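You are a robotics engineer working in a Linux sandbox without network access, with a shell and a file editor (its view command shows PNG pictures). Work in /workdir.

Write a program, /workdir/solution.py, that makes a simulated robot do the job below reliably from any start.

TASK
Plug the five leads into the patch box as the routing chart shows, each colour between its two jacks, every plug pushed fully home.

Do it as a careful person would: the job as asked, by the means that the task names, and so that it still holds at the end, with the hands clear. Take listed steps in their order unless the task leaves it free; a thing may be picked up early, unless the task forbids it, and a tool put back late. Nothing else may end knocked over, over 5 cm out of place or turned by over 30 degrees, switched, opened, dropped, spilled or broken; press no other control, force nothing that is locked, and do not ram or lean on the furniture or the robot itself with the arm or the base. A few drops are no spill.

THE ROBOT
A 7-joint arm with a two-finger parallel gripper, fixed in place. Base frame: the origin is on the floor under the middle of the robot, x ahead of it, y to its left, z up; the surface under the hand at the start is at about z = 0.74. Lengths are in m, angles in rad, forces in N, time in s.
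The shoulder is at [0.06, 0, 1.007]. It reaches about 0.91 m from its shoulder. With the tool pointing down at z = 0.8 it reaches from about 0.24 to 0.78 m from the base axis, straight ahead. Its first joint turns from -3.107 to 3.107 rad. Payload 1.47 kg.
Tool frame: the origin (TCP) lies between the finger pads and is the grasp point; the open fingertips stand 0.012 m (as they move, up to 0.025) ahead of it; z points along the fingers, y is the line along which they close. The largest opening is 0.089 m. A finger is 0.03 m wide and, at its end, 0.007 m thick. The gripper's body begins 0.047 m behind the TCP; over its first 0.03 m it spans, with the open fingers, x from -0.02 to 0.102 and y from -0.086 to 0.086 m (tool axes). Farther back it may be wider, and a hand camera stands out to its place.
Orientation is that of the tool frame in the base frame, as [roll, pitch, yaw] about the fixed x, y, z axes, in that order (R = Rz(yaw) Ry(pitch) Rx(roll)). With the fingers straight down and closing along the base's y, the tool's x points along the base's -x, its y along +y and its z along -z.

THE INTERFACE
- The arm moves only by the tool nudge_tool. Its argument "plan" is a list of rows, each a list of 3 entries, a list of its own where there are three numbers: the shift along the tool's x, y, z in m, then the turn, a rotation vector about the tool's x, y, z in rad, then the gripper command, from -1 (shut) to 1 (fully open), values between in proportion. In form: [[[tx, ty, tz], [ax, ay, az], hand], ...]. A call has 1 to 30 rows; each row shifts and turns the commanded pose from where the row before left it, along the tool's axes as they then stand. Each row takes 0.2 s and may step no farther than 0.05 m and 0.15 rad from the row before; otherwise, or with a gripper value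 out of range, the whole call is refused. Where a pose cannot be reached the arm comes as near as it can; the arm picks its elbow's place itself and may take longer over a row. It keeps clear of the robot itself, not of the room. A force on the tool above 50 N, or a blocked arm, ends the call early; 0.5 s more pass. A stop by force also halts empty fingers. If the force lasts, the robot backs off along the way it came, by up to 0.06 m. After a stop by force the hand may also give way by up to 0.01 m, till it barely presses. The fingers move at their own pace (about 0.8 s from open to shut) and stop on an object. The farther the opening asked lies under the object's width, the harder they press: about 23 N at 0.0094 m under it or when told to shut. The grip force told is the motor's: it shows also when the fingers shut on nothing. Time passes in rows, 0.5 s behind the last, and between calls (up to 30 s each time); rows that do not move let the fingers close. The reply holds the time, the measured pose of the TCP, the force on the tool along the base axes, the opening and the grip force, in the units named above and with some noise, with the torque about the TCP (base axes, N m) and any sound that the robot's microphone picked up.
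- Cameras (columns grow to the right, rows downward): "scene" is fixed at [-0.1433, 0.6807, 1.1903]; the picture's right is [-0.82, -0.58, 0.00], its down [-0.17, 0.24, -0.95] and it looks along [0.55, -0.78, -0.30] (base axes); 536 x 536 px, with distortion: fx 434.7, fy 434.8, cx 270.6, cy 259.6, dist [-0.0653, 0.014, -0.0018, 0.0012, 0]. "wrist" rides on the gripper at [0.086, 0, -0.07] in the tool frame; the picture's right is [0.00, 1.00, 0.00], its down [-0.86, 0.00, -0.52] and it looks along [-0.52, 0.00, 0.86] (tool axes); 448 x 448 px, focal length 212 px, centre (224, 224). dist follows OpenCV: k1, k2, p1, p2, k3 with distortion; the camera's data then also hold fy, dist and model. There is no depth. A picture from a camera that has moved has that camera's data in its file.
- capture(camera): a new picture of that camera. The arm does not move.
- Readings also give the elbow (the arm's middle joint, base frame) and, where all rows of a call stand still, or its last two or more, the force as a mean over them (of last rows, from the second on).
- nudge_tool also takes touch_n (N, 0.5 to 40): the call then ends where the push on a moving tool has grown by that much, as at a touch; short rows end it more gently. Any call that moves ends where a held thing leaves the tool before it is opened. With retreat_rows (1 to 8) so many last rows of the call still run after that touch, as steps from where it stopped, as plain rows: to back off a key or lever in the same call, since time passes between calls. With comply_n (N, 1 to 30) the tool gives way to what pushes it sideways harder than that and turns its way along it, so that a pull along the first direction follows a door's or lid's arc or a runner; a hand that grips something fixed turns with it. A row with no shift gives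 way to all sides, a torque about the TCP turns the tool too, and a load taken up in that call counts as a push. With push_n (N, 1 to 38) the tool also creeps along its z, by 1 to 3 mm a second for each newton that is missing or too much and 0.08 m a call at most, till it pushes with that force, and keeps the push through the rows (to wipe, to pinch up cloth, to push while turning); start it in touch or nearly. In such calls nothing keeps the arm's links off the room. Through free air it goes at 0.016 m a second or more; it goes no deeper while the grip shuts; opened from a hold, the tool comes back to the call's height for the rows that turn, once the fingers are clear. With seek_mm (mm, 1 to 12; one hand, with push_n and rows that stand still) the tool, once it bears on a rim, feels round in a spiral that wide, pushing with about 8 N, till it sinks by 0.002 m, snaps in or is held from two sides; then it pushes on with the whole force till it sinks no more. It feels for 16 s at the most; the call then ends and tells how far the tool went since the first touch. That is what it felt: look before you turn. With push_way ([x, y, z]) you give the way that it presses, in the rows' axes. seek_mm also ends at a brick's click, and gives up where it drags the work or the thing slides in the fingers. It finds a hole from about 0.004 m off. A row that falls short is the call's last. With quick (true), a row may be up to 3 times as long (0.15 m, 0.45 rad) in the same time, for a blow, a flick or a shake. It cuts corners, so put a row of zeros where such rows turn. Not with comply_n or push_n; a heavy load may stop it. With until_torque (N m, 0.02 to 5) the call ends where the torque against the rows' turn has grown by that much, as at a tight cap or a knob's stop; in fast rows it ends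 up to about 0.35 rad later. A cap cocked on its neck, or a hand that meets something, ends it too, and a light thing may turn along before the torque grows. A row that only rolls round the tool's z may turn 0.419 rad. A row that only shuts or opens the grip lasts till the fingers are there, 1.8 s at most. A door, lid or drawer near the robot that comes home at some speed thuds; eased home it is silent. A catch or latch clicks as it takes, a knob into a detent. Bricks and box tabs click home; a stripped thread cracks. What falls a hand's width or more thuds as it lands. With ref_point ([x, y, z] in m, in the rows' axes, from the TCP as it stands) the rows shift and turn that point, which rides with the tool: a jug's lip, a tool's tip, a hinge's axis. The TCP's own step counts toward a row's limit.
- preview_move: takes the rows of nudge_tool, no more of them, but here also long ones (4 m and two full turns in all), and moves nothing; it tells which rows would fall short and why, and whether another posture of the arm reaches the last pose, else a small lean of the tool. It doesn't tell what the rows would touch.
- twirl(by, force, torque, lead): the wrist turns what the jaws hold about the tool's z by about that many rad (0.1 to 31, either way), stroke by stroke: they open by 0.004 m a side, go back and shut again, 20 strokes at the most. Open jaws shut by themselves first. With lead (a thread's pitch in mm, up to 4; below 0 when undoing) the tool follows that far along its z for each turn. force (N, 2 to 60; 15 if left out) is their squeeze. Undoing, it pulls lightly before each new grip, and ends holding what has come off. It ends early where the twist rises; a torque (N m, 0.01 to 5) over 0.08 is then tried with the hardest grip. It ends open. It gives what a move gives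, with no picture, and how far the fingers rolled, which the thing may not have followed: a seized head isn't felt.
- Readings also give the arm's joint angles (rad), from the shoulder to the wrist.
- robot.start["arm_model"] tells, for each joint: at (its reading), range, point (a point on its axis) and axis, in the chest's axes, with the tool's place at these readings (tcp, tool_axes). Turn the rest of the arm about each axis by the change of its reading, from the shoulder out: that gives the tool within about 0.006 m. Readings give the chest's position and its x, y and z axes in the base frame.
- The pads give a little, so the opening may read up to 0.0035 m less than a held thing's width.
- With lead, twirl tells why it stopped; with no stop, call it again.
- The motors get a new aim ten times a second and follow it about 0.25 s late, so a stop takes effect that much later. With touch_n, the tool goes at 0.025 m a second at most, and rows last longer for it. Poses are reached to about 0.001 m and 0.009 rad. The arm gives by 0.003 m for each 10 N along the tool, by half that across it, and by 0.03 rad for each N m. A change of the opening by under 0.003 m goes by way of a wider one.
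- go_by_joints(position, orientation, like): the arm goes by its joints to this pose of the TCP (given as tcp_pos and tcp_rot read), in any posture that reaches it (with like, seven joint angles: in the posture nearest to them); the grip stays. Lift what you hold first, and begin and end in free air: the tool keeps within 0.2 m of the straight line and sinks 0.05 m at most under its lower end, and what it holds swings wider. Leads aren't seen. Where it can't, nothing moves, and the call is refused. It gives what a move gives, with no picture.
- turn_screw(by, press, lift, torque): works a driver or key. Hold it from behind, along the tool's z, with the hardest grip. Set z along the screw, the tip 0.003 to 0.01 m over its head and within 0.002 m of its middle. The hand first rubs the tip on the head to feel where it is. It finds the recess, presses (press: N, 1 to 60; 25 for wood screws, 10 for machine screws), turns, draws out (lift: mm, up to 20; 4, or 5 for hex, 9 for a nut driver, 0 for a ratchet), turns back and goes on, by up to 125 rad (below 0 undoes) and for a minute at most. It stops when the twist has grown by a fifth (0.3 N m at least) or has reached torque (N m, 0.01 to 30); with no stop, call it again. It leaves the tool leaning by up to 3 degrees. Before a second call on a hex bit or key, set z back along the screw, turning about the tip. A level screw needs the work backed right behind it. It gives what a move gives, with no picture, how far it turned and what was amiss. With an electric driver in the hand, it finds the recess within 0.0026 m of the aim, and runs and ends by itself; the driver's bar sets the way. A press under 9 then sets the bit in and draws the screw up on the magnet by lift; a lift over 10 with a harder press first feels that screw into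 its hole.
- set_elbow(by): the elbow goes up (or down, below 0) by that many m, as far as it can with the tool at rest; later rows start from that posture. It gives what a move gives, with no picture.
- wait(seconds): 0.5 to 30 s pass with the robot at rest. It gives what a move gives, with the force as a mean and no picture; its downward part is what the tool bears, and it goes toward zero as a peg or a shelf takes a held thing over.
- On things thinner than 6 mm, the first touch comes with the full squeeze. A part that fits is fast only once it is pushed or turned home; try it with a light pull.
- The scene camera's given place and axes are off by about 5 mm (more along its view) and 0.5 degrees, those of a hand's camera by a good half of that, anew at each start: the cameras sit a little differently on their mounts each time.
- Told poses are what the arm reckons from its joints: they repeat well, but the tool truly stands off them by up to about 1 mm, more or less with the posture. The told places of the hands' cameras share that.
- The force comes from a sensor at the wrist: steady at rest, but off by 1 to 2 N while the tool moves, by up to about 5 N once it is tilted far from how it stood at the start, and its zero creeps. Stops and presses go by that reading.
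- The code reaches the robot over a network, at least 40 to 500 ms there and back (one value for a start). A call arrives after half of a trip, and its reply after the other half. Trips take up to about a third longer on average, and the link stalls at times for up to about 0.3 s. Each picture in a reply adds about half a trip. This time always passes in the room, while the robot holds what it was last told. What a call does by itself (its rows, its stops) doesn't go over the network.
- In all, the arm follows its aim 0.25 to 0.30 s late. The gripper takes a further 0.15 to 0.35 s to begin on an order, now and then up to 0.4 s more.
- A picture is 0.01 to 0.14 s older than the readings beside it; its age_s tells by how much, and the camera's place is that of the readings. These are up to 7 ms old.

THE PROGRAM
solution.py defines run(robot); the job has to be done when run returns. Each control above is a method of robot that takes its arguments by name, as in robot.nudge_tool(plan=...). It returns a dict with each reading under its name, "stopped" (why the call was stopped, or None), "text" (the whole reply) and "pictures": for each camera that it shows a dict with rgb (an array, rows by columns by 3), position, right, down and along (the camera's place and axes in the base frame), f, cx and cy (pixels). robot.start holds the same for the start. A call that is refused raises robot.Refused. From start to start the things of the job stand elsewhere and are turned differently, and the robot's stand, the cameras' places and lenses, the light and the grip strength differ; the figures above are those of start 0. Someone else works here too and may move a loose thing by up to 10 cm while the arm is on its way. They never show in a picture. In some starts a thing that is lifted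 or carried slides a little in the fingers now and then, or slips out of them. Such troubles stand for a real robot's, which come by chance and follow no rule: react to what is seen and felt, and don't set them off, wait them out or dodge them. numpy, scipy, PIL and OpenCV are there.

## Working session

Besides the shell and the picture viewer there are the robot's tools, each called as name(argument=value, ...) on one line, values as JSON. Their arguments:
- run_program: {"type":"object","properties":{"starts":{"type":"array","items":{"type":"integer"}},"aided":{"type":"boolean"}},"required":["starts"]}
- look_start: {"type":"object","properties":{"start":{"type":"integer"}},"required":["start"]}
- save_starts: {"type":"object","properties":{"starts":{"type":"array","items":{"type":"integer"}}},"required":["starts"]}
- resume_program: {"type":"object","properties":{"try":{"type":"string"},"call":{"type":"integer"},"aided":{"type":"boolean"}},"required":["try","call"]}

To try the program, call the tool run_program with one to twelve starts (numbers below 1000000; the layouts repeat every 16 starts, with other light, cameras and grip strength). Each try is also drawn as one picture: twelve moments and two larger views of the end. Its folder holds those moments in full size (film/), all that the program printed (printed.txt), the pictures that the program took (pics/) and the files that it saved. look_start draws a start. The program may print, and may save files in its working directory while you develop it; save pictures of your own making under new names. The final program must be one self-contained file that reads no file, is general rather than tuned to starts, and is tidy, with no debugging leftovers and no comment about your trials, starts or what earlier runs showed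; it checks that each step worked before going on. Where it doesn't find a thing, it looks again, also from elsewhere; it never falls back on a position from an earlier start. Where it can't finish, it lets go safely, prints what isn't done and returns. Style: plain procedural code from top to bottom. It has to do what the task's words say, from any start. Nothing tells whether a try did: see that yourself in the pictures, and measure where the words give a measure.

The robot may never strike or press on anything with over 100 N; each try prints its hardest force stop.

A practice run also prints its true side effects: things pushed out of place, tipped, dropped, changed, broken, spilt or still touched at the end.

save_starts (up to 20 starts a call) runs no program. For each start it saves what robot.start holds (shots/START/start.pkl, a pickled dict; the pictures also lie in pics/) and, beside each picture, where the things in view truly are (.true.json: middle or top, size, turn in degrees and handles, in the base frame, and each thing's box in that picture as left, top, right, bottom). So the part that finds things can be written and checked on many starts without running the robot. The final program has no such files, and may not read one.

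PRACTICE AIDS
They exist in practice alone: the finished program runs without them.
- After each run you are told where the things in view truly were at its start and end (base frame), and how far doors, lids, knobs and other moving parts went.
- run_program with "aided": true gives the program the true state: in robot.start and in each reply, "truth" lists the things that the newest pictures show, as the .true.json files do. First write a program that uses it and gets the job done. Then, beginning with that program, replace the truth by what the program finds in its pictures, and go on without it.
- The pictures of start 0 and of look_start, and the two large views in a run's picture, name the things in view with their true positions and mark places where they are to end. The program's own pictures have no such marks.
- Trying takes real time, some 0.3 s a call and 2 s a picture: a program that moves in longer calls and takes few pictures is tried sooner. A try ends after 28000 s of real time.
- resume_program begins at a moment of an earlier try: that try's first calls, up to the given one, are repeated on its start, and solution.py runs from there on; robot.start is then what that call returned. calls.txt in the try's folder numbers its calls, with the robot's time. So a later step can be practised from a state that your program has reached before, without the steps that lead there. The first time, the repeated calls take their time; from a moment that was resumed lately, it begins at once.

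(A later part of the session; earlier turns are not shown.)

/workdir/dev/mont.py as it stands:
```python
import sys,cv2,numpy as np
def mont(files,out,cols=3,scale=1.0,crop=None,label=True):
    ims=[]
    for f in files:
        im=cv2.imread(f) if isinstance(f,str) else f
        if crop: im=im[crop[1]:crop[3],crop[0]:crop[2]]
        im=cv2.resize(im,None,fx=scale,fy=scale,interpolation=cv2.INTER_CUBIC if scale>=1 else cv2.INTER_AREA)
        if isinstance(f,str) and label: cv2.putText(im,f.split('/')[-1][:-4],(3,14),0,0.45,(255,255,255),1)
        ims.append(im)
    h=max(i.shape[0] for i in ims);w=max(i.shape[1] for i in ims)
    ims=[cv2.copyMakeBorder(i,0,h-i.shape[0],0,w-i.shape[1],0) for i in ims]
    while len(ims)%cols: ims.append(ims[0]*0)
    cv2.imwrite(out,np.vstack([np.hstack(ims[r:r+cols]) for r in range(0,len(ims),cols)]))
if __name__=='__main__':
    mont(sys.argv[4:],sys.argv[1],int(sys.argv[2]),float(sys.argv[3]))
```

```bash
cd /workdir; cat > dev/base0.py <<'EOF'
import time, pickle
import numpy as np, cv2
from scipy.spatial.transform import Rotation as Rot

def down(yaw, pitch=0.0):
    return Rot.from_euler('z', yaw).as_matrix() @ Rot.from_euler('y', -pitch).as_matrix() @ np.diag([-1.0, 1.0, -1.0])
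class S: pass
def pose(r):
    return np.array(r['tcp_pos']), Rot.from_euler('xyz', r['tcp_rot']).as_matrix()
def heading(R): return np.arctan2(-R[1, 0], -R[0, 0])
def wrap(a): return (a + np.pi) % (2 * np.pi) - np.pi
def show(tag, r):
    extra = [l for l in r['text'].split('\n') if l.split(':')[0] not in ('time','tcp_pos','tcp_rot','ft_force','torque','gripper_width','finger_force','joint angles','elbow','chest position','chest axes',"joints allow a turn about the tool's z of")]
    print(tag, 't=%.0f/%.0f' % (r['time'], time.time() - S.t0), r['tcp_pos'], 'h%.2f' % heading(pose(r)[1]), 'F', r['ft_force'], 'w', r['gripper_width'], r['finger_force'], 'q', np.round(r['joint angles'], 1).tolist(), [e[:150] for e in extra], flush=True)
def go(robot, p, h=None, g=None, turn=None, step=0.04, pitch=0.0, tag='go', **kw):
    if g is not None: S.g = g
    p0, R0 = pose(S.r); h0 = heading(R0); p = np.array(p, float)
    dh = turn if turn is not None else (0 if h is None else wrap(h - h0))
    tilt = Rot.from_matrix(down(h0, pitch).T @ R0).as_rotvec()
    n = max(1, int(np.ceil(max(np.linalg.norm(p - p0) / step, (abs(dh) + np.linalg.norm(tilt)) / 0.14))))
    rows = []; R = R0
    for i in range(1, n + 1):
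        Rn = down(h0 + dh * i / n, pitch) @ Rot.from_rotvec(tilt * (1 - i / n)).as_matrix()
        rows.append([(R.T @ (p - p0) / n).tolist(), Rot.from_matrix(R.T @ Rn).as_rotvec().tolist(), S.g]); R = Rn
    for i in range(0, len(rows), 30):
        S.r = robot.nudge_tool(plan=rows[i:i + 30], **kw)
        if S.r['stopped']: break
    show(tag, S.r)
    return S.r
def grip(robot, g):
    S.g = g
    S.r = robot.nudge_tool(plan=[[[0, 0, 0], [0, 0, 0], g]] * 2); show('grip', S.r)
def snap(robot, cam='wrist'):
    r = robot.capture(camera=cam)
    r['reading'] = {k: v for k, v in S.r.items() if k != 'pictures'}
    S.log.append(r); pickle.dump(S.log, open('log.pkl', 'wb'))
    return r
def init(robot):
    S.r = robot.start; S.g = 1.0; S.t0 = time.time(); S.log = []
def mm(w): return w / 0.0445 - 1
def tplugs(r, col):
    out = []
    lead = [t for t in r['truth'] if t['name'] == col + ' lead']
    for t in r['truth']:
        if t['name'] == col + ' plug':
            c = np.array(t['centre']); d = None
            if lead:
                cs = np.array(lead[0]['corners']); k = np.argmin(np.abs(np.linalg.norm(cs - c, axis=1) - 0.039)); d = c - cs[k]; d /= np.linalg.norm(d)
            out.append((c, d))
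    return out
EOF
cat dev/base0.py > solution.py; cat >> solution.py <<'EOF'
def run(robot):
    init(robot)
    psi = 0.1274; u = np.array([np.cos(psi), np.sin(psi), 0]); v = np.array([-u[1], u[0], 0]); w = np.array([0, 0, 1.])
    O = np.array([0.4367, 0.0298, 0])
    c, d = tplugs(robot.start, 'orange')[1]
    h = np.arctan2(d[1], d[0]); g = c - d * 0.011
    print(c, d)
    go(robot, [g[0], g[1], 0.95], turn=h - 2 * np.pi, g=mm(0.032))
    go(robot, [g[0], g[1], 0.82], h); snap(robot)
    go(robot, [g[0], g[1], 0.7665], h, step=0.02); snap(robot)
    grip(robot, -1); snap(robot)
    go(robot, [g[0], g[1], 0.85], h); snap(robot); snap(robot, 'scene')
    go(robot, [g[0], g[1], 1.05], h); snap(robot, 'scene')
    go(robot, [g[0], g[1], 1.28], h); snap(robot, 'scene'); snap(robot)
    P = O + 0.30 * v + 0.05 * u
    go(robot, [P[0], P[1], 1.28], turn=2 * np.pi + psi - h); snap(robot, 'scene')
    for k in range(3):
        r = robot.wait(seconds=0.6); print(tplugs(r, 'orange'))
    J = O + 0.144 * v + 0.762 * w
    A = J - 0.075 * u + 0.0195 * w
    go(robot, [P[0], P[1], 1.18], psi, step=0.02); snap(robot, 'scene')
    go(robot, A + 0.1 * w, psi, step=0.03); snap(robot, 'scene')
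    go(robot, A, psi); go(robot, A, psi); snap(robot); r = snap(robot, 'scene'); print(tplugs(r, 'orange'))
    go(robot, A + 0.04 * u, psi, step=0.002, touch_n=3); snap(robot)
    S.r = robot.nudge_tool(plan=[[[0, 0, 0], [0, 0, 0], -1]] * 5, push_n=15, seek_mm=5, push_way=[-1, 0, 0]); show('seek', S.r); print(S.r['text'])
    r = snap(robot); print(tplugs(r, 'orange'))
    grip(robot, mm(0.03))
    go(robot, pose(S.r)[0] + 0.07 * w, psi); snap(robot); r = snap(robot, 'scene'); print(tplugs(r, 'orange'))
EOF
```

```text
(no output)
```

run_program(starts=[2], aided=true)

```text
start 2: the program ran to its end; ended at 54 s after 38 calls; force stops 0; side effects: none; picture: runs/005_start2/film.png
truly, at the start (base frame, m): blue lead middle [0.545, -0.397, 0.742]; blue plug middle [0.524, -0.258, 0.746], turned -1.0 degrees; blue plug middle [0.564, -0.256, 0.746], turned 0.0 degrees; orange lead middle [0.311, -0.297, 0.742]; orange plug middle [0.296, -0.155, 0.746], turned -177.0 degrees; orange plug middle [0.336, -0.156, 0.746], turned -147.0 degrees; green lead middle [0.672, -0.374, 0.742]; green plug middle [0.681, -0.231, 0.746], turned -19.0 degrees; green plug middle [0.72, -0.239, 0.746], turned 177.0 degrees; red lead middle [0.396, -0.373, 0.742]; red plug middle [0.374, -0.231, 0.746], turned -5.0 degrees; red plug middle [0.414, -0.23, 0.746], turned -153.0 degrees; yellow lead middle [0.483, -0.395, 0.742]; yellow plug middle [0.45, -0.255, 0.746], turned -166.0 degrees; yellow plug middle [0.49, -0.251, 0.746], turned -118.0 degrees; patch box middle [0.538, 0.041, 0.792], turned -83.0 degrees
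truly, at the end (base frame, m): blue lead middle [0.545, -0.397, 0.742]; blue plug middle [0.524, -0.258, 0.746], turned -1.0 degrees; blue plug middle [0.564, -0.256, 0.746], turned 0.0 degrees; orange lead middle [0.254, 0.191, 0.744]; orange plug middle [0.361, 0.302, 0.747], turned 127.0 degrees; orange plug middle [0.407, 0.169, 0.766], turned -73.0 degrees; green lead middle [0.672, -0.374, 0.742]; green plug middle [0.681, -0.231, 0.746], turned -19.0 degrees; green plug middle [0.72, -0.239, 0.746], turned 177.0 degrees; red lead middle [0.396, -0.373, 0.742]; red plug middle [0.374, -0.231, 0.746], turned -5.0 degrees; red plug middle [0.414, -0.23, 0.746], turned -153.0 degrees; yellow lead middle [0.483, -0.395, 0.742]; yellow plug middle [0.45, -0.255, 0.746], turned -166.0 degrees; yellow plug middle [0.49, -0.251, 0.746], turned -118.0 degrees; patch box middle [0.538, 0.041, 0.792], turned -83.0 degrees
921 ,  0.        ]))]
go t=32/53 [0.4473, 0.3334, 1.1806] h0.13 F [-0.4, -0.5, 0.0] w 0.0127 28.4 q [0.7, 0.2, -0.0, 1.1, 0.0, 1.8, -2.6] []
go t=35/61 [0.3445, 0.1617, 0.8816] h0.13 F [-0.2, -0.1, 0.1] w 0.0127 28.0 q [0.6, -0.4, -0.1, 2.7, -0.1, 0.8, -2.7] []
go t=36/65 [0.3441, 0.163, 0.7812] h0.13 F [0.0, -0.3, 0.2] w 0.0127 28.1 q [0.6, -0.1, -0.1, 2.8, -0.0, 0.4, -2.7] []
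go t=37/66 [0.3442, 0.163, 0.7812] h0.12 F [-0.4, -0.2, 0.1] w 0.0127 27.7 q [0.6, -0.1, -0.1, 2.8, -0.0, 0.5, -2.7] []
[(array([0.361, 0.303, 0.747]), array([0.84338592, 0.53670013, 0.02555715])), (array([0.355, 0.164, 0.761]), array([ 0.99156103,  0.12712321, -0.02542464]))]
go t=41/76 [0.3688, 0.166, 0.7815] h0.12 F [-0.8, -0.4, -0.2] w 0.0127 27.9 q [0.6, -0.0, -0.1, 2.7, 0.0, 0.5, -2.8] ["stopped in row 14: the force on the tool changed by as much as was asked; the commanded pose now lies on the row's line, as far along as the tool got"]
seek t=51/96 [0.3968, 0.1676, 0.7866] h0.13 F [-1.0, 0.0, -0.3] w 0.0127 28.2 q [0.6, 0.1, -0.1, 2.6, 0.1, 0.5, -2.9] ['mean force: [-8.75, -0.84, 1.23]', 'the tool went since the first touch: [0.0278, 0.0014, 0.0054]', 'stopped in row 5: it sank and bears again, or is held from two sides; the commanded pose is now the measured one']
time: 51.1
tcp_pos: [0.3968, 0.1676, 0.7866]
tcp_rot: [3.11, -0.031, -3.007]
ft_force: [-1.0, 0.0, -0.3]
mean force: [-8.75, -0.84, 1.23]
torque: [0.03, -0.13, -0.06]
gripper_width: 0.0127
finger_force: 28.2
joint angles: [0.597, 0.065, -0.145, 2.569, 0.098, 0.532, -2.908]
elbow: [0.1229, 0.0329, 1.2961]
joints allow a turn about the tool's z of: [5.934, -0.175]
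the tool went since the first touch: [0.0278, 0.0014, 0.0054]
chest position: [-0.0, -0.0001, 1.0069]
chest axes: [[1.0, 0.0, 0.0], [0.0, 1.0, 0.0], [0.0, 0.0, 1.0]]
stopped in row 5: it sank and bears again, or is held from two sides; the commanded pose is now the measured one
[(array([0.361, 0.302, 0.747]), array([0.84338592, 0.53670013, 0.02555715])), (array([0.407, 0.169, 0.767]), array([ 0.99156103,  0.12712321, -0.02542464]))]
grip t=53/99 [0.3969, 0.1676, 0.7866] h0.13 F [-0.3, 0.0, 0.0] w 0.0304 0.1 q [0.6, 0.1, -0.1, 2.6, 0.1, 0.5, -2.9] ['mean force: [-0.62, -0.04, -0.03]']
go t=54/100 [0.397, 0.1671, 0.8572] h0.13 F [-0.1, -0.2, 0.3] w 0.0304 0.1 q [0.6, -0.1, -0.1, 2.5, -0.0, 0.7, -2.8] []
[(array([0.361, 0.302, 0.747]), array([0.8549108 , 0.51812776, 0.02590639])), (array([0.407, 0.169, 0.766]), array([ 0.99156103,  0.12712321, -0.02542464]))]
```

```bash
cd /workdir; head -16 runs/005_start2/printed.txt | cut -c1-220; python3 dev/mont.py v/a.png 3 1.0 $(ls runs/005_start2/pics/*scene.png | tail -9 ); python3 dev/mont.py v/b.png 3 1.0 $(ls runs/005_start2/pics/*wrist.png | tail -9)
```

```text
[ 0.336 -0.156  0.746] [0.05121475 0.99868766 0.        ]
go t=8/6 [0.335, -0.167, 0.9518] h1.52 F [0.1, -0.2, 0.0] w 0.032 0.1 q [-0.0, -0.6, -0.4, 2.5, -0.3, 1.1, 1.3] []
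go t=10/7 [0.3357, -0.1679, 0.8199] h1.52 F [-0.2, -0.1, -0.1] w 0.032 0.1 q [0.0, -0.3, -0.6, 2.7, -0.2, 0.6, 1.3] []
go t=11/8 [0.3357, -0.1658, 0.7659] h1.52 F [-0.2, -0.1, -0.2] w 0.032 0.0 q [0.1, -0.0, -0.6, 2.8, -0.0, 0.4, 1.1] []
grip t=13/11 [0.3357, -0.1658, 0.7662] h1.52 F [0.0, -0.1, -0.2] w 0.0127 28.5 q [0.1, -0.0, -0.6, 2.8, -0.0, 0.4, 1.1] ['mean force: [-0.03, -0.12, -0.05]']
go t=14/14 [0.3357, -0.1674, 0.8512] h1.52 F [0.1, -0.1, -0.1] w 0.0127 27.8 q [0.0, -0.4, -0.6, 2.7, -0.3, 0.8, 1.3] []
go t=16/20 [0.3368, -0.1668, 1.0489] h1.51 F [0.0, -0.4, -0.4] w 0.0127 27.7 q [0.0, -0.6, -0.4, 2.3, -0.2, 1.4, 1.3] []
go t=18/25 [0.3346, -0.1675, 1.2801] h1.52 F [0.1, -0.1, -1.0] w 0.0127 28.4 q [0.0, -0.3, -0.4, 1.4, -0.1, 2.1, 1.2] []
go t=26/42 [0.435, 0.2829, 1.2787] h-0.36 F [-0.1, 0.2, -0.4] w 0.0127 28.0 q [0.7, 0.5, -0.1, 0.4, 0.1, 2.2, -2.2] ['out of reach, approached as far as the arm can: row 2 (row 2: the arm is stretched; short by 0.009 m a
[(array([0.37 , 0.286, 0.827]), array([ 0.02877031,  0.04110044, -0.99874072])), (array([0.445, 0.279, 1.259]), array([ 0.93528626, -0.3538921 ,  0.        ]))]
[(array([0.369, 0.276, 0.828]), array([ 0.02520008,  0.01260004, -0.99960302])), (array([0.445, 0.279, 1.259]), array([ 0.93528626, -0.3538921 ,  0.        ]))]
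[(array([0.37 , 0.281, 0.827]), array([ 0.02926694,  0.02508594, -0.99925679])), (array([0.445, 0.279, 1.259]), array([ 0.93528626, -0.3538921 ,  0.        ]))]
go t=32/53 [0.4473, 0.3334, 1.1806] h0.13 F [-0.4, -0.5, 0.0] w 0.0127 28.4 q [0.7, 0.2, -0.0, 1.1, 0.0, 1.8, -2.6] []
go t=35/61 [0.3445, 0.1617, 0.8816] h0.13 F [-0.2, -0.1, 0.1] w 0.0127 28.0 q [0.6, -0.4, -0.1, 2.7, -0.1, 0.8, -2.7] []
go t=36/65 [0.3441, 0.163, 0.7812] h0.13 F [0.0, -0.3, 0.2] w 0.0127 28.1 q [0.6, -0.1, -0.1, 2.8, -0.0, 0.4, -2.7] []
go t=37/66 [0.3442, 0.163, 0.7812] h0.12 F [-0.4, -0.2, 0.1] w 0.0127 27.7 q [0.6, -0.1, -0.1, 2.8, -0.0, 0.5, -2.7] []
```

View /workdir/v/a.png

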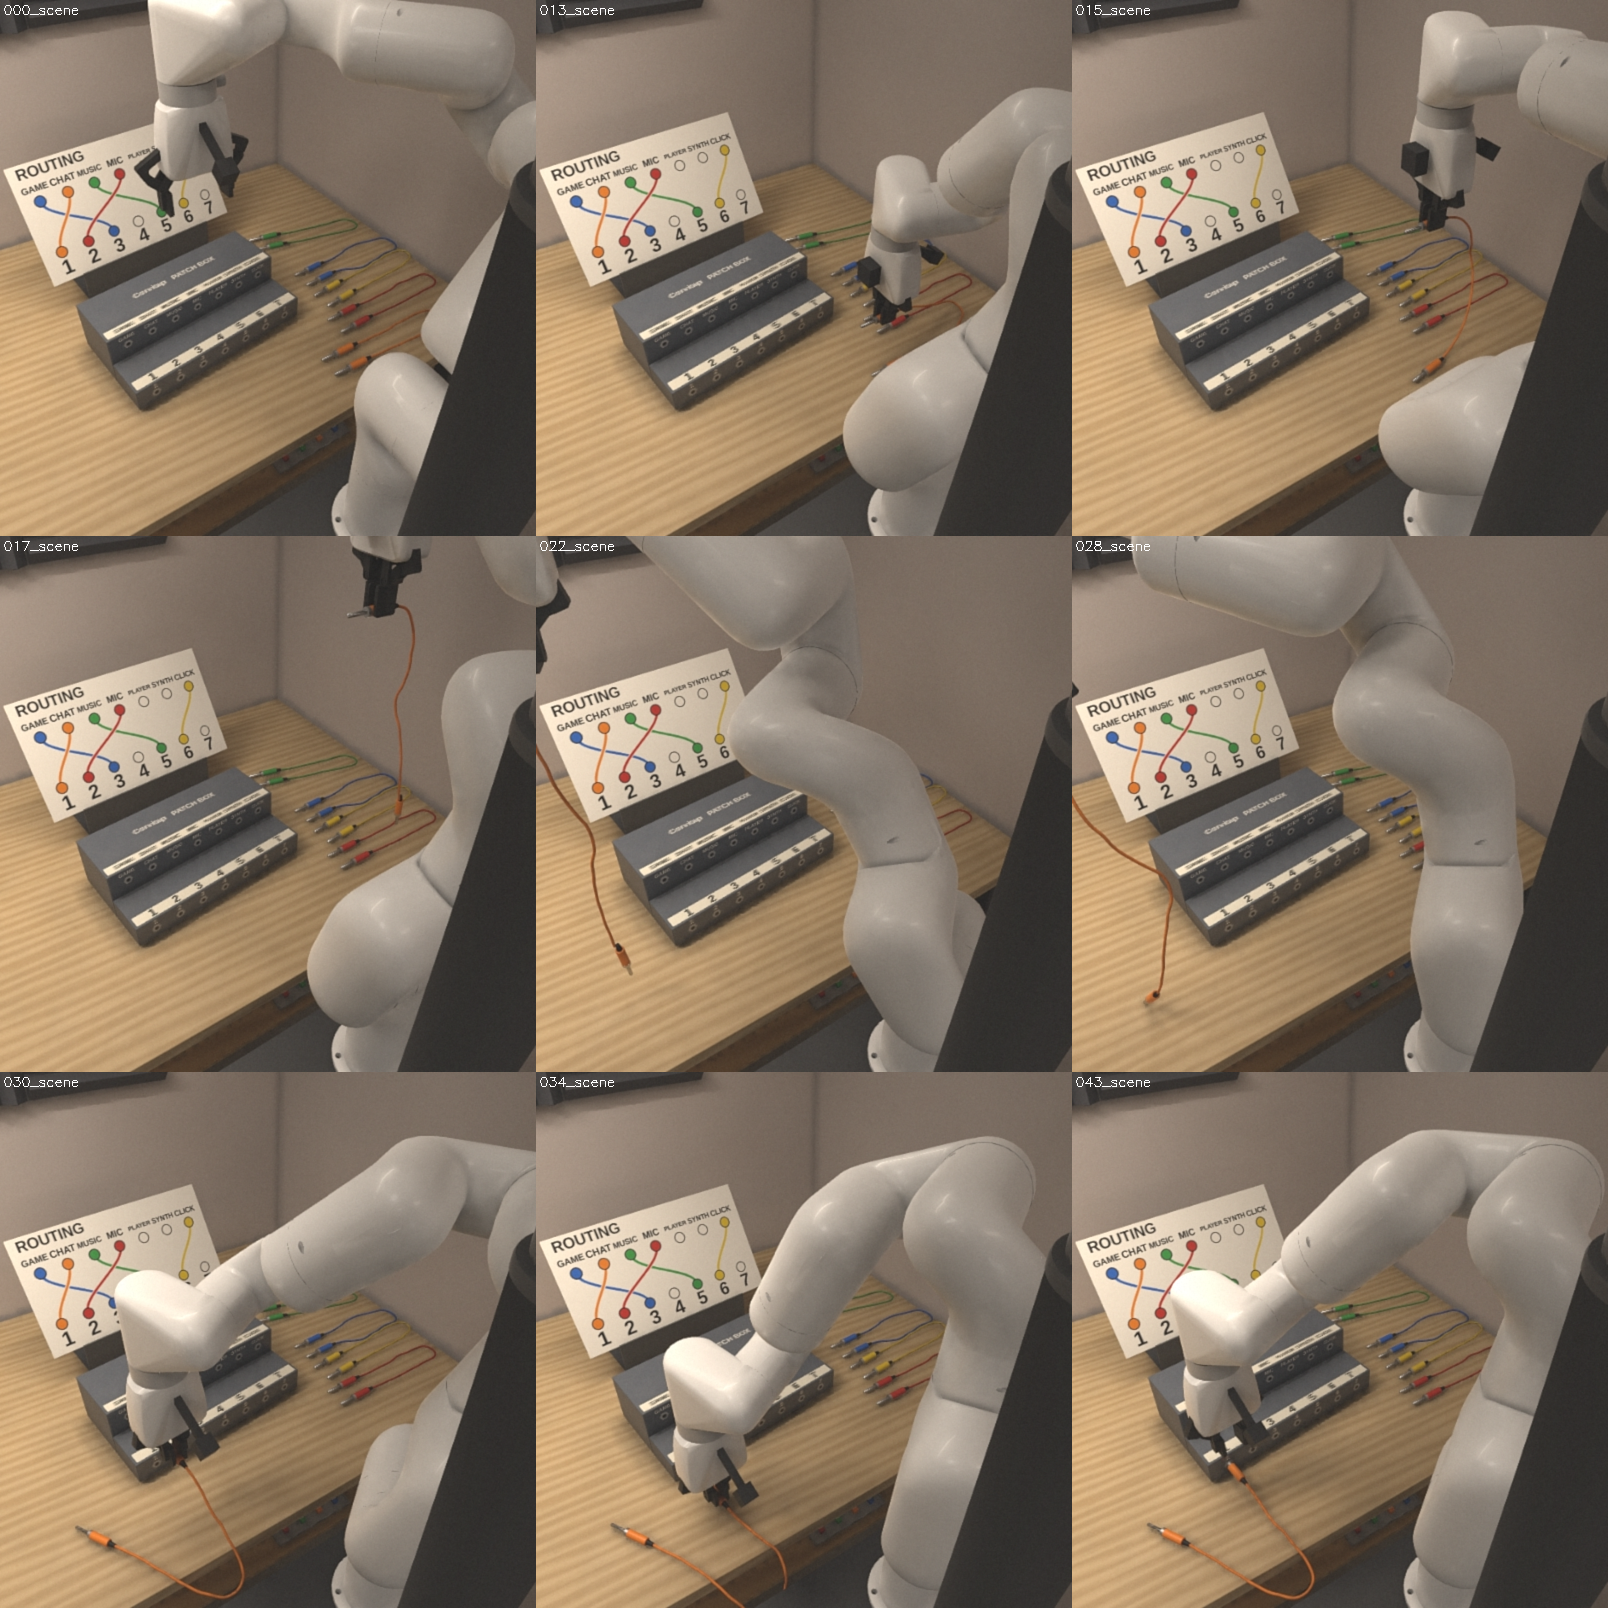

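View /workdir/v/b.png

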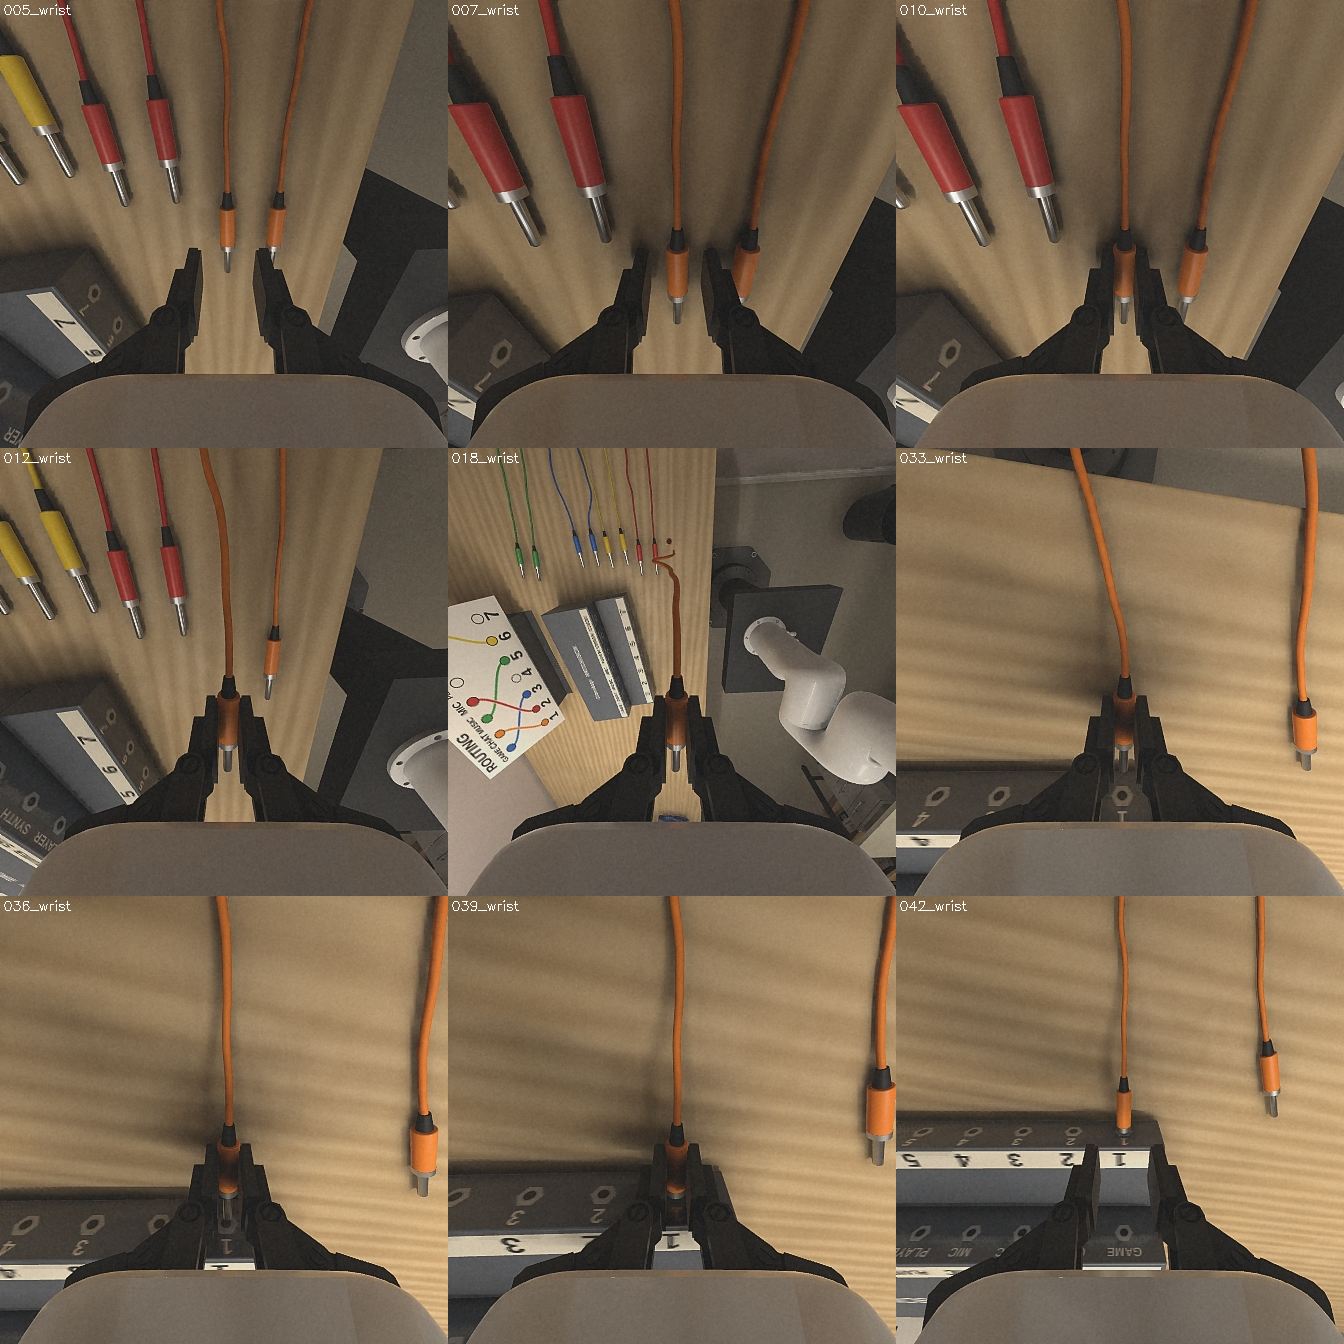

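```bash
cd /workdir; sed -n 26,40p runs/005_start2/calls.txt; cat dev/base0.py > solution.py; cat >> solution.py <<'EOF'
def st(robot, d, n=1, **kw):
    S.r = robot.nudge_tool(plan=[[[x / n for x in d], [0, 0, 0], S.g]] * n, **kw)
    p = pose(S.r)[0]
    u = np.array([np.cos(0.1274), np.sin(0.1274), 0]); v = np.array([-u[1], u[0], 0]); O = np.array([0.4367, 0.0298, 0]) + 0.144 * v
    F = np.array(S.r['ft_force'])
    c = tplugs(S.r, 'orange')[-1][0]
    extra = [l for l in S.r['text'].split('\n') if l.split(':')[0] not in ('time','tcp_pos','tcp_rot','ft_force','torque','gripper_width','finger_force','joint angles','elbow','chest position','chest axes',"joints allow a turn about the tool's z of")]
    print('u %.1f v %.1f z %.1f F %.1f %.1f %.1f plug u %.0f z %.0f' % ((p - O) @ u * 1e3, (p - O) @ v * 1e3, p[2] * 1e3, F @ u, F @ v, F[2], (c - O) @ u * 1e3, c[2] * 1e3), [e[:60] for e in extra])
def run(robot):
    init(robot); S.g = -1
    snap(robot, 'scene')
    st(robot, [-0.018, 0, -0.005], 2)
    for i in range(12): st(robot, [-0.002, 0, 0])
    for i in range(18): 
        st(robot, [-0.001, 0, 0])
        if S.r['ft_force'][0] < -28: break
    for i in range(14): st(robot, [0.0015, 0, 0])
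EOF
```

```text
26 35.1 s capture
27 36.5 s nudge_tool
28 37.3 s nudge_tool
29 37.4 s capture
30 37.6 s capture
31 41.1 s nudge_tool
32 41.2 s capture
33 51.1 s nudge_tool
34 51.2 s capture
35 52.7 s nudge_tool
36 53.7 s nudge_tool
37 53.8 s capture
38 53.9 s capture
```

resume_program(try="005_start2", call=28, aided=true)

```text
start 2: the program ran to its end; ended at 75 s after 46 calls; force stops 0; side effects: pb orange lead b is still touched; picture: runs/006_start2/film.png
truly, at the start (base frame, m): blue lead middle [0.545, -0.397, 0.742]; blue plug middle [0.524, -0.258, 0.746], turned -1.0 degrees; blue plug middle [0.564, -0.256, 0.746], turned 0.0 degrees; orange lead middle [0.311, -0.297, 0.742]; orange plug middle [0.296, -0.155, 0.746], turned -177.0 degrees; orange plug middle [0.336, -0.156, 0.746], turned -147.0 degrees; green lead middle [0.672, -0.374, 0.742]; green plug middle [0.681, -0.231, 0.746], turned -19.0 degrees; green plug middle [0.72, -0.239, 0.746], turned 177.0 degrees; red lead middle [0.396, -0.373, 0.742]; red plug middle [0.374, -0.231, 0.746], turned -5.0 degrees; red plug middle [0.414, -0.23, 0.746], turned -153.0 degrees; yellow lead middle [0.483, -0.395, 0.742]; yellow plug middle [0.45, -0.255, 0.746], turned -166.0 degrees; yellow plug middle [0.49, -0.251, 0.746], turned -118.0 degrees; patch box middle [0.538, 0.041, 0.792], turned -83.0 degrees
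truly, at the end (base frame, m): blue lead middle [0.545, -0.397, 0.742]; blue plug middle [0.524, -0.258, 0.746], turned -1.0 degrees; blue plug middle [0.564, -0.256, 0.746], turned 0.0 degrees; orange lead middle [0.248, 0.192, 0.743]; orange plug middle [0.361, 0.302, 0.747], turned 127.0 degrees; orange plug middle [0.395, 0.168, 0.766], turned -75.0 degrees; green lead middle [0.672, -0.374, 0.742]; green plug middle [0.681, -0.231, 0.746], turned -19.0 degrees; red lead middle [0.396, -0.373, 0.742]; red plug middle [0.374, -0.231, 0.746], turned -5.0 degrees; red plug middle [0.414, -0.23, 0.746], turned -153.0 degrees; yellow lead middle [0.483, -0.395, 0.742]; yellow plug middle [0.45, -0.255, 0.746], turned -166.0 degrees; yellow plug middle [0.49, -0.251, 0.746], turned -118.0 degrees; patch box middle [0.538, 0.041, 0.792], turned -83.0 degrees; routing chart middle [0.816, 0.044, 0.879], turned -84.0 degrees
 -51.3 v 0.2 z 786.5 F -0.3 -0.1 -0.2 plug u -41 z 767 []
u -49.0 v -0.4 z 786.3 F -0.3 -0.1 0.0 plug u -39 z 767 []
u -47.7 v -0.2 z 786.3 F -0.8 -0.8 -0.3 plug u -37 z 766 []
u -44.7 v -0.7 z 786.0 F -0.9 -1.8 0.2 plug u -34 z 766 []
u -43.4 v -0.5 z 786.3 F -1.5 -3.0 -0.7 plug u -33 z 766 []
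u -41.8 v -0.9 z 786.1 F -1.6 -2.8 -1.2 plug u -31 z 766 []
u -40.3 v -0.9 z 786.1 F -2.2 -2.6 -1.2 plug u -30 z 766 []
u -38.5 v -0.8 z 786.0 F -4.1 -3.0 1.2 plug u -28 z 766 []
u -36.9 v -1.0 z 786.1 F -3.5 -3.0 0.0 plug u -26 z 766 []
u -34.5 v -1.0 z 785.9 F -3.2 -2.7 0.9 plug u -24 z 766 []
u -34.1 v -1.0 z 786.1 F -3.5 -2.2 -0.3 plug u -24 z 766 []
u -33.0 v -0.9 z 786.3 F -3.4 -2.3 -0.4 plug u -23 z 766 []
u -32.5 v -1.0 z 786.3 F -4.2 -2.4 0.4 plug u -22 z 766 []
u -31.7 v -0.8 z 786.1 F -7.0 -2.6 2.6 plug u -21 z 766 []
u -31.5 v -0.8 z 786.1 F -7.9 -2.8 3.4 plug u -21 z 766 []
u -30.7 v -1.1 z 786.0 F -10.1 -2.9 4.5 plug u -20 z 766 []
u -30.4 v -1.2 z 786.0 F -10.9 -3.0 4.8 plug u -20 z 766 []
u -30.2 v -1.2 z 786.1 F -12.1 -2.2 5.9 plug u -20 z 766 []
u -28.2 v -1.1 z 786.0 F -9.6 -3.0 3.8 plug u -18 z 766 []
u -28.0 v -1.1 z 786.1 F -9.4 -2.7 2.7 plug u -18 z 766 []
u -25.9 v -0.8 z 786.0 F -9.4 -3.3 4.1 plug u -16 z 766 []
u -25.7 v -0.9 z 786.1 F -9.3 -2.7 2.9 plug u -16 z 766 []
u -24.2 v -1.2 z 786.0 F -9.0 -2.6 2.3 plug u -14 z 766 []
u -24.2 v -1.2 z 786.1 F -9.3 -2.5 3.2 plug u -14 z 766 []
u -22.0 v -1.1 z 785.9 F -9.4 -3.1 4.3 plug u -12 z 766 []
u -21.8 v -1.2 z 786.0 F -9.4 -2.6 2.7 plug u -12 z 766 []
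u -20.8 v -1.2 z 786.0 F -9.4 -2.8 2.8 plug u -11 z 766 ['heard: snap']
u -20.8 v -1.2 z 786.0 F -9.3 -2.8 2.9 plug u -11 z 766 []
u -20.7 v -1.2 z 786.0 F -9.3 -2.7 2.9 plug u -10 z 766 []
u -20.8 v -1.2 z 786.0 F -4.8 -3.5 0.6 plug u -10 z 766 []
u -20.8 v -1.2 z 785.9 F -2.2 -3.7 -0.8 plug u -10 z 766 []
u -20.9 v -1.2 z 785.8 F 0.4 -3.4 -2.4 plug u -10 z 766 []
u -20.9 v -1.2 z 785.8 F 3.3 -3.3 -3.7 plug u -10 z 766 []
u -20.9 v -1.2 z 785.7 F 5.8 -3.4 -5.3 plug u -11 z 766 []
u -21.1 v -1.2 z 785.7 F 8.8 -3.0 -6.9 plug u -11 z 766 []
u -22.7 v -1.0 z 785.7 F 8.7 -2.8 -6.9 plug u -12 z 766 []
u -24.3 v -1.0 z 785.7 F 8.7 -2.7 -6.5 plug u -14 z 766 []
u -26.0 v -1.0 z 785.6 F 8.9 -3.0 -6.6 plug u -16 z 766 []
u -27.1 v -1.2 z 785.7 F 8.9 -2.8 -6.9 plug u -17 z 766 []
u -28.5 v -1.2 z 785.9 F 8.9 -2.8 -7.0 plug u -18 z 766 []
u -30.5 v -1.0 z 785.9 F 6.6 -2.0 -4.9 plug u -20 z 766 []
u -34.1 v -1.0 z 786.1 F 3.1 -3.1 -3.4 plug u -24 z 766 []
```

```bash
cd /workdir; cat > dev/motion.py <<'EOF'
from types import SimpleNamespace

import cv2
import numpy as np
from scipy.optimize import least_squares
from scipy.spatial.transform import Rotation

UP = np.array([0.0, 0.0, 1.0])
SHOULDER = np.array([0.06, 0.0, 1.007])
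FULL_OPENING = 0.089


def wrap(angle):
    return (angle + np.pi) % (2 * np.pi) - np.pi


def ahead(heading):
    return np.array([np.cos(heading), np.sin(heading), 0.0])


def tool_axes(heading, pitch=0.0):
    """Fingers down, the camera looking along heading; pitch swings the fingers forward."""
    return Rotation.from_euler("ZY", [heading, -pitch]).as_matrix() @ np.diag([-1.0, 1.0, -1.0])


def polar(point):
    x, y = point[0] - SHOULDER[0], point[1] - SHOULDER[1]
    return np.hypot(x, y), np.arctan2(y, x)


def measured(job):
    return np.array(job.reading["tcp_pos"]), Rotation.from_euler("xyz", job.reading["tcp_rot"]).as_matrix()


def wound_heading(job):
    """The tool's heading, with the whole turns counted that the last joint has made."""
    guess = np.pi + polar(job.pos)[1] - job.reading["joint angles"][6]
    return guess + wrap(np.arctan2(-job.axes[0, 1] * -1, job.axes[1, 1]) * -1 - guess)


def send(job, poses, **options):
    """Runs the tool through (position, axes) poses and keeps track of the commanded pose."""
    hand = float(np.clip(2 * job.opening / FULL_OPENING - 1, -1, 1))
    for first in range(0, len(poses), 30):
        plan = []
        for pos, axes in poses[first:first + 30]:
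            turn = Rotation.from_matrix(job.axes.T @ axes).as_rotvec()
            plan.append([(job.axes.T @ (pos - job.pos)).tolist(), turn.tolist(), hand])
            job.pos, job.axes = pos, axes
        job.reading = job.robot.nudge_tool(plan=plan, **options)
        if job.reading["stopped"] or "push_n" in options or "comply_n" in options:
            job.pos, job.axes = measured(job)
            return not job.reading["stopped"]
    return True


def travel(job, target, heading, pitch=0.0, step=0.045):
    """Swings round the robot's base to a pose, turning the way that the last joint allows."""
    start = wound_heading(job)
    (r0, a0), (r1, a1) = polar(job.pos), polar(target)
    end = start + wrap(heading - start)
    if not -0.15 < end - a1 < 2 * np.pi + 0.15:
        end = a1 + (heading - a1) % (2 * np.pi)
    lean = Rotation.from_matrix(tool_axes(start, pitch).T @ job.axes).as_rotvec()
    length = np.linalg.norm([r1 - r0, max(r0, r1) * (a1 - a0), target[2] - job.pos[2]])
    rows = int(max(length / step, np.hypot(end - start, np.linalg.norm(lean)) / 0.135)) + 1
    speeds = np.r_[0.5, np.ones(rows - 1), 0.5, 0.15]
    poses = []
    for t in np.cumsum(speeds) / speeds.sum():
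        pos = SHOULDER + (r0 + t * (r1 - r0)) * ahead(a0 + t * (a1 - a0))
        pos[2] = job.pos[2] + t * (target[2] - job.pos[2])
        axes = tool_axes(start + t * (end - start), pitch) @ Rotation.from_rotvec((1 - t) * lean).as_matrix()
        poses.append((pos, axes))
    return send(job, poses)


def slide(job, target, step=0.04, **options):
    """Moves the tool along a straight line without turning it."""
    rows = int(np.linalg.norm(target - job.pos) / step) + 1
    return send(job, [(job.pos + (target - job.pos) * (i + 1) / rows, job.axes) for i in range(rows)], **options)


def set_opening(job, opening):
    job.opening = opening
    send(job, [(job.pos, job.axes)])
EOF
sed -i 's/np.arctan2(-job.axes\[0, 1\] \* -1, job.axes\[1, 1\]) \* -1/np.arctan2(-job.axes[0, 1], job.axes[1, 1])/' dev/motion.py
cat dev/motion.py > solution.py; cat >> solution.py <<'EOF'
import pickle
def run(robot):
    job = SimpleNamespace(robot=robot, reading=robot.start, opening=FULL_OPENING)
    job.pos, job.axes = measured(job)
    log = []
    def view(tag, p, h, pitch=0.0):
        ok = travel(job, np.array(p), h, pitch)
        r = robot.capture(camera='wrist'); r['reading'] = {k: v for k, v in job.reading.items() if k != 'pictures'}; r['tag'] = tag
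        log.append(r)
        if not ok: print(tag, job.reading['stopped'][:100])
        open('q.txt', 'a').write('%s %s %s %s\n' % (tag, job.reading['time'], np.round((measured(job)[0] - job.pos) * 1e3, 1), job.reading['joint angles']))
        return r
    r = view('over', [0.38, -0.08, 1.18], 0.3, 0.3)
    tb = [t for t in r['truth'] if t['name'] == 'patch box'][0]
    psi = np.radians(tb['yaw'] + 90); u = ahead(psi); v = ahead(psi + np.pi / 2)
    O = np.array(tb['centre']) - 0.1 * u; O[2] = 0.74
    view('chart', O + 0.16 * u - 0.08 * v + 0.40 * UP, psi + 0.3, 0.45)
    view('left', [0.36, 0.2, 1.15], 1.57)
    for k, (a, b, c, d) in enumerate([(-0.03, 0.04, 0.15, 0.55), (-0.05, -0.03, 0.12, 0.35), (-0.04, -0.13, 0.13, 0.0), (0.0, -0.15, 0.15, 1.0)]):
        view('cal%d' % k, O + a * u + b * v + c * UP, psi + d)
    job.opening = 0.03
    view('leads0', [0.36, -0.27, 1.06], 1.57)
    view('leads1', [0.60, -0.27, 1.06], 1.57)
    view('leads2', [0.36, -0.27, 0.95], 1.57)
    pickle.dump(log, open('log.pkl', 'wb'))
EOF
```

```text
(no output)
```

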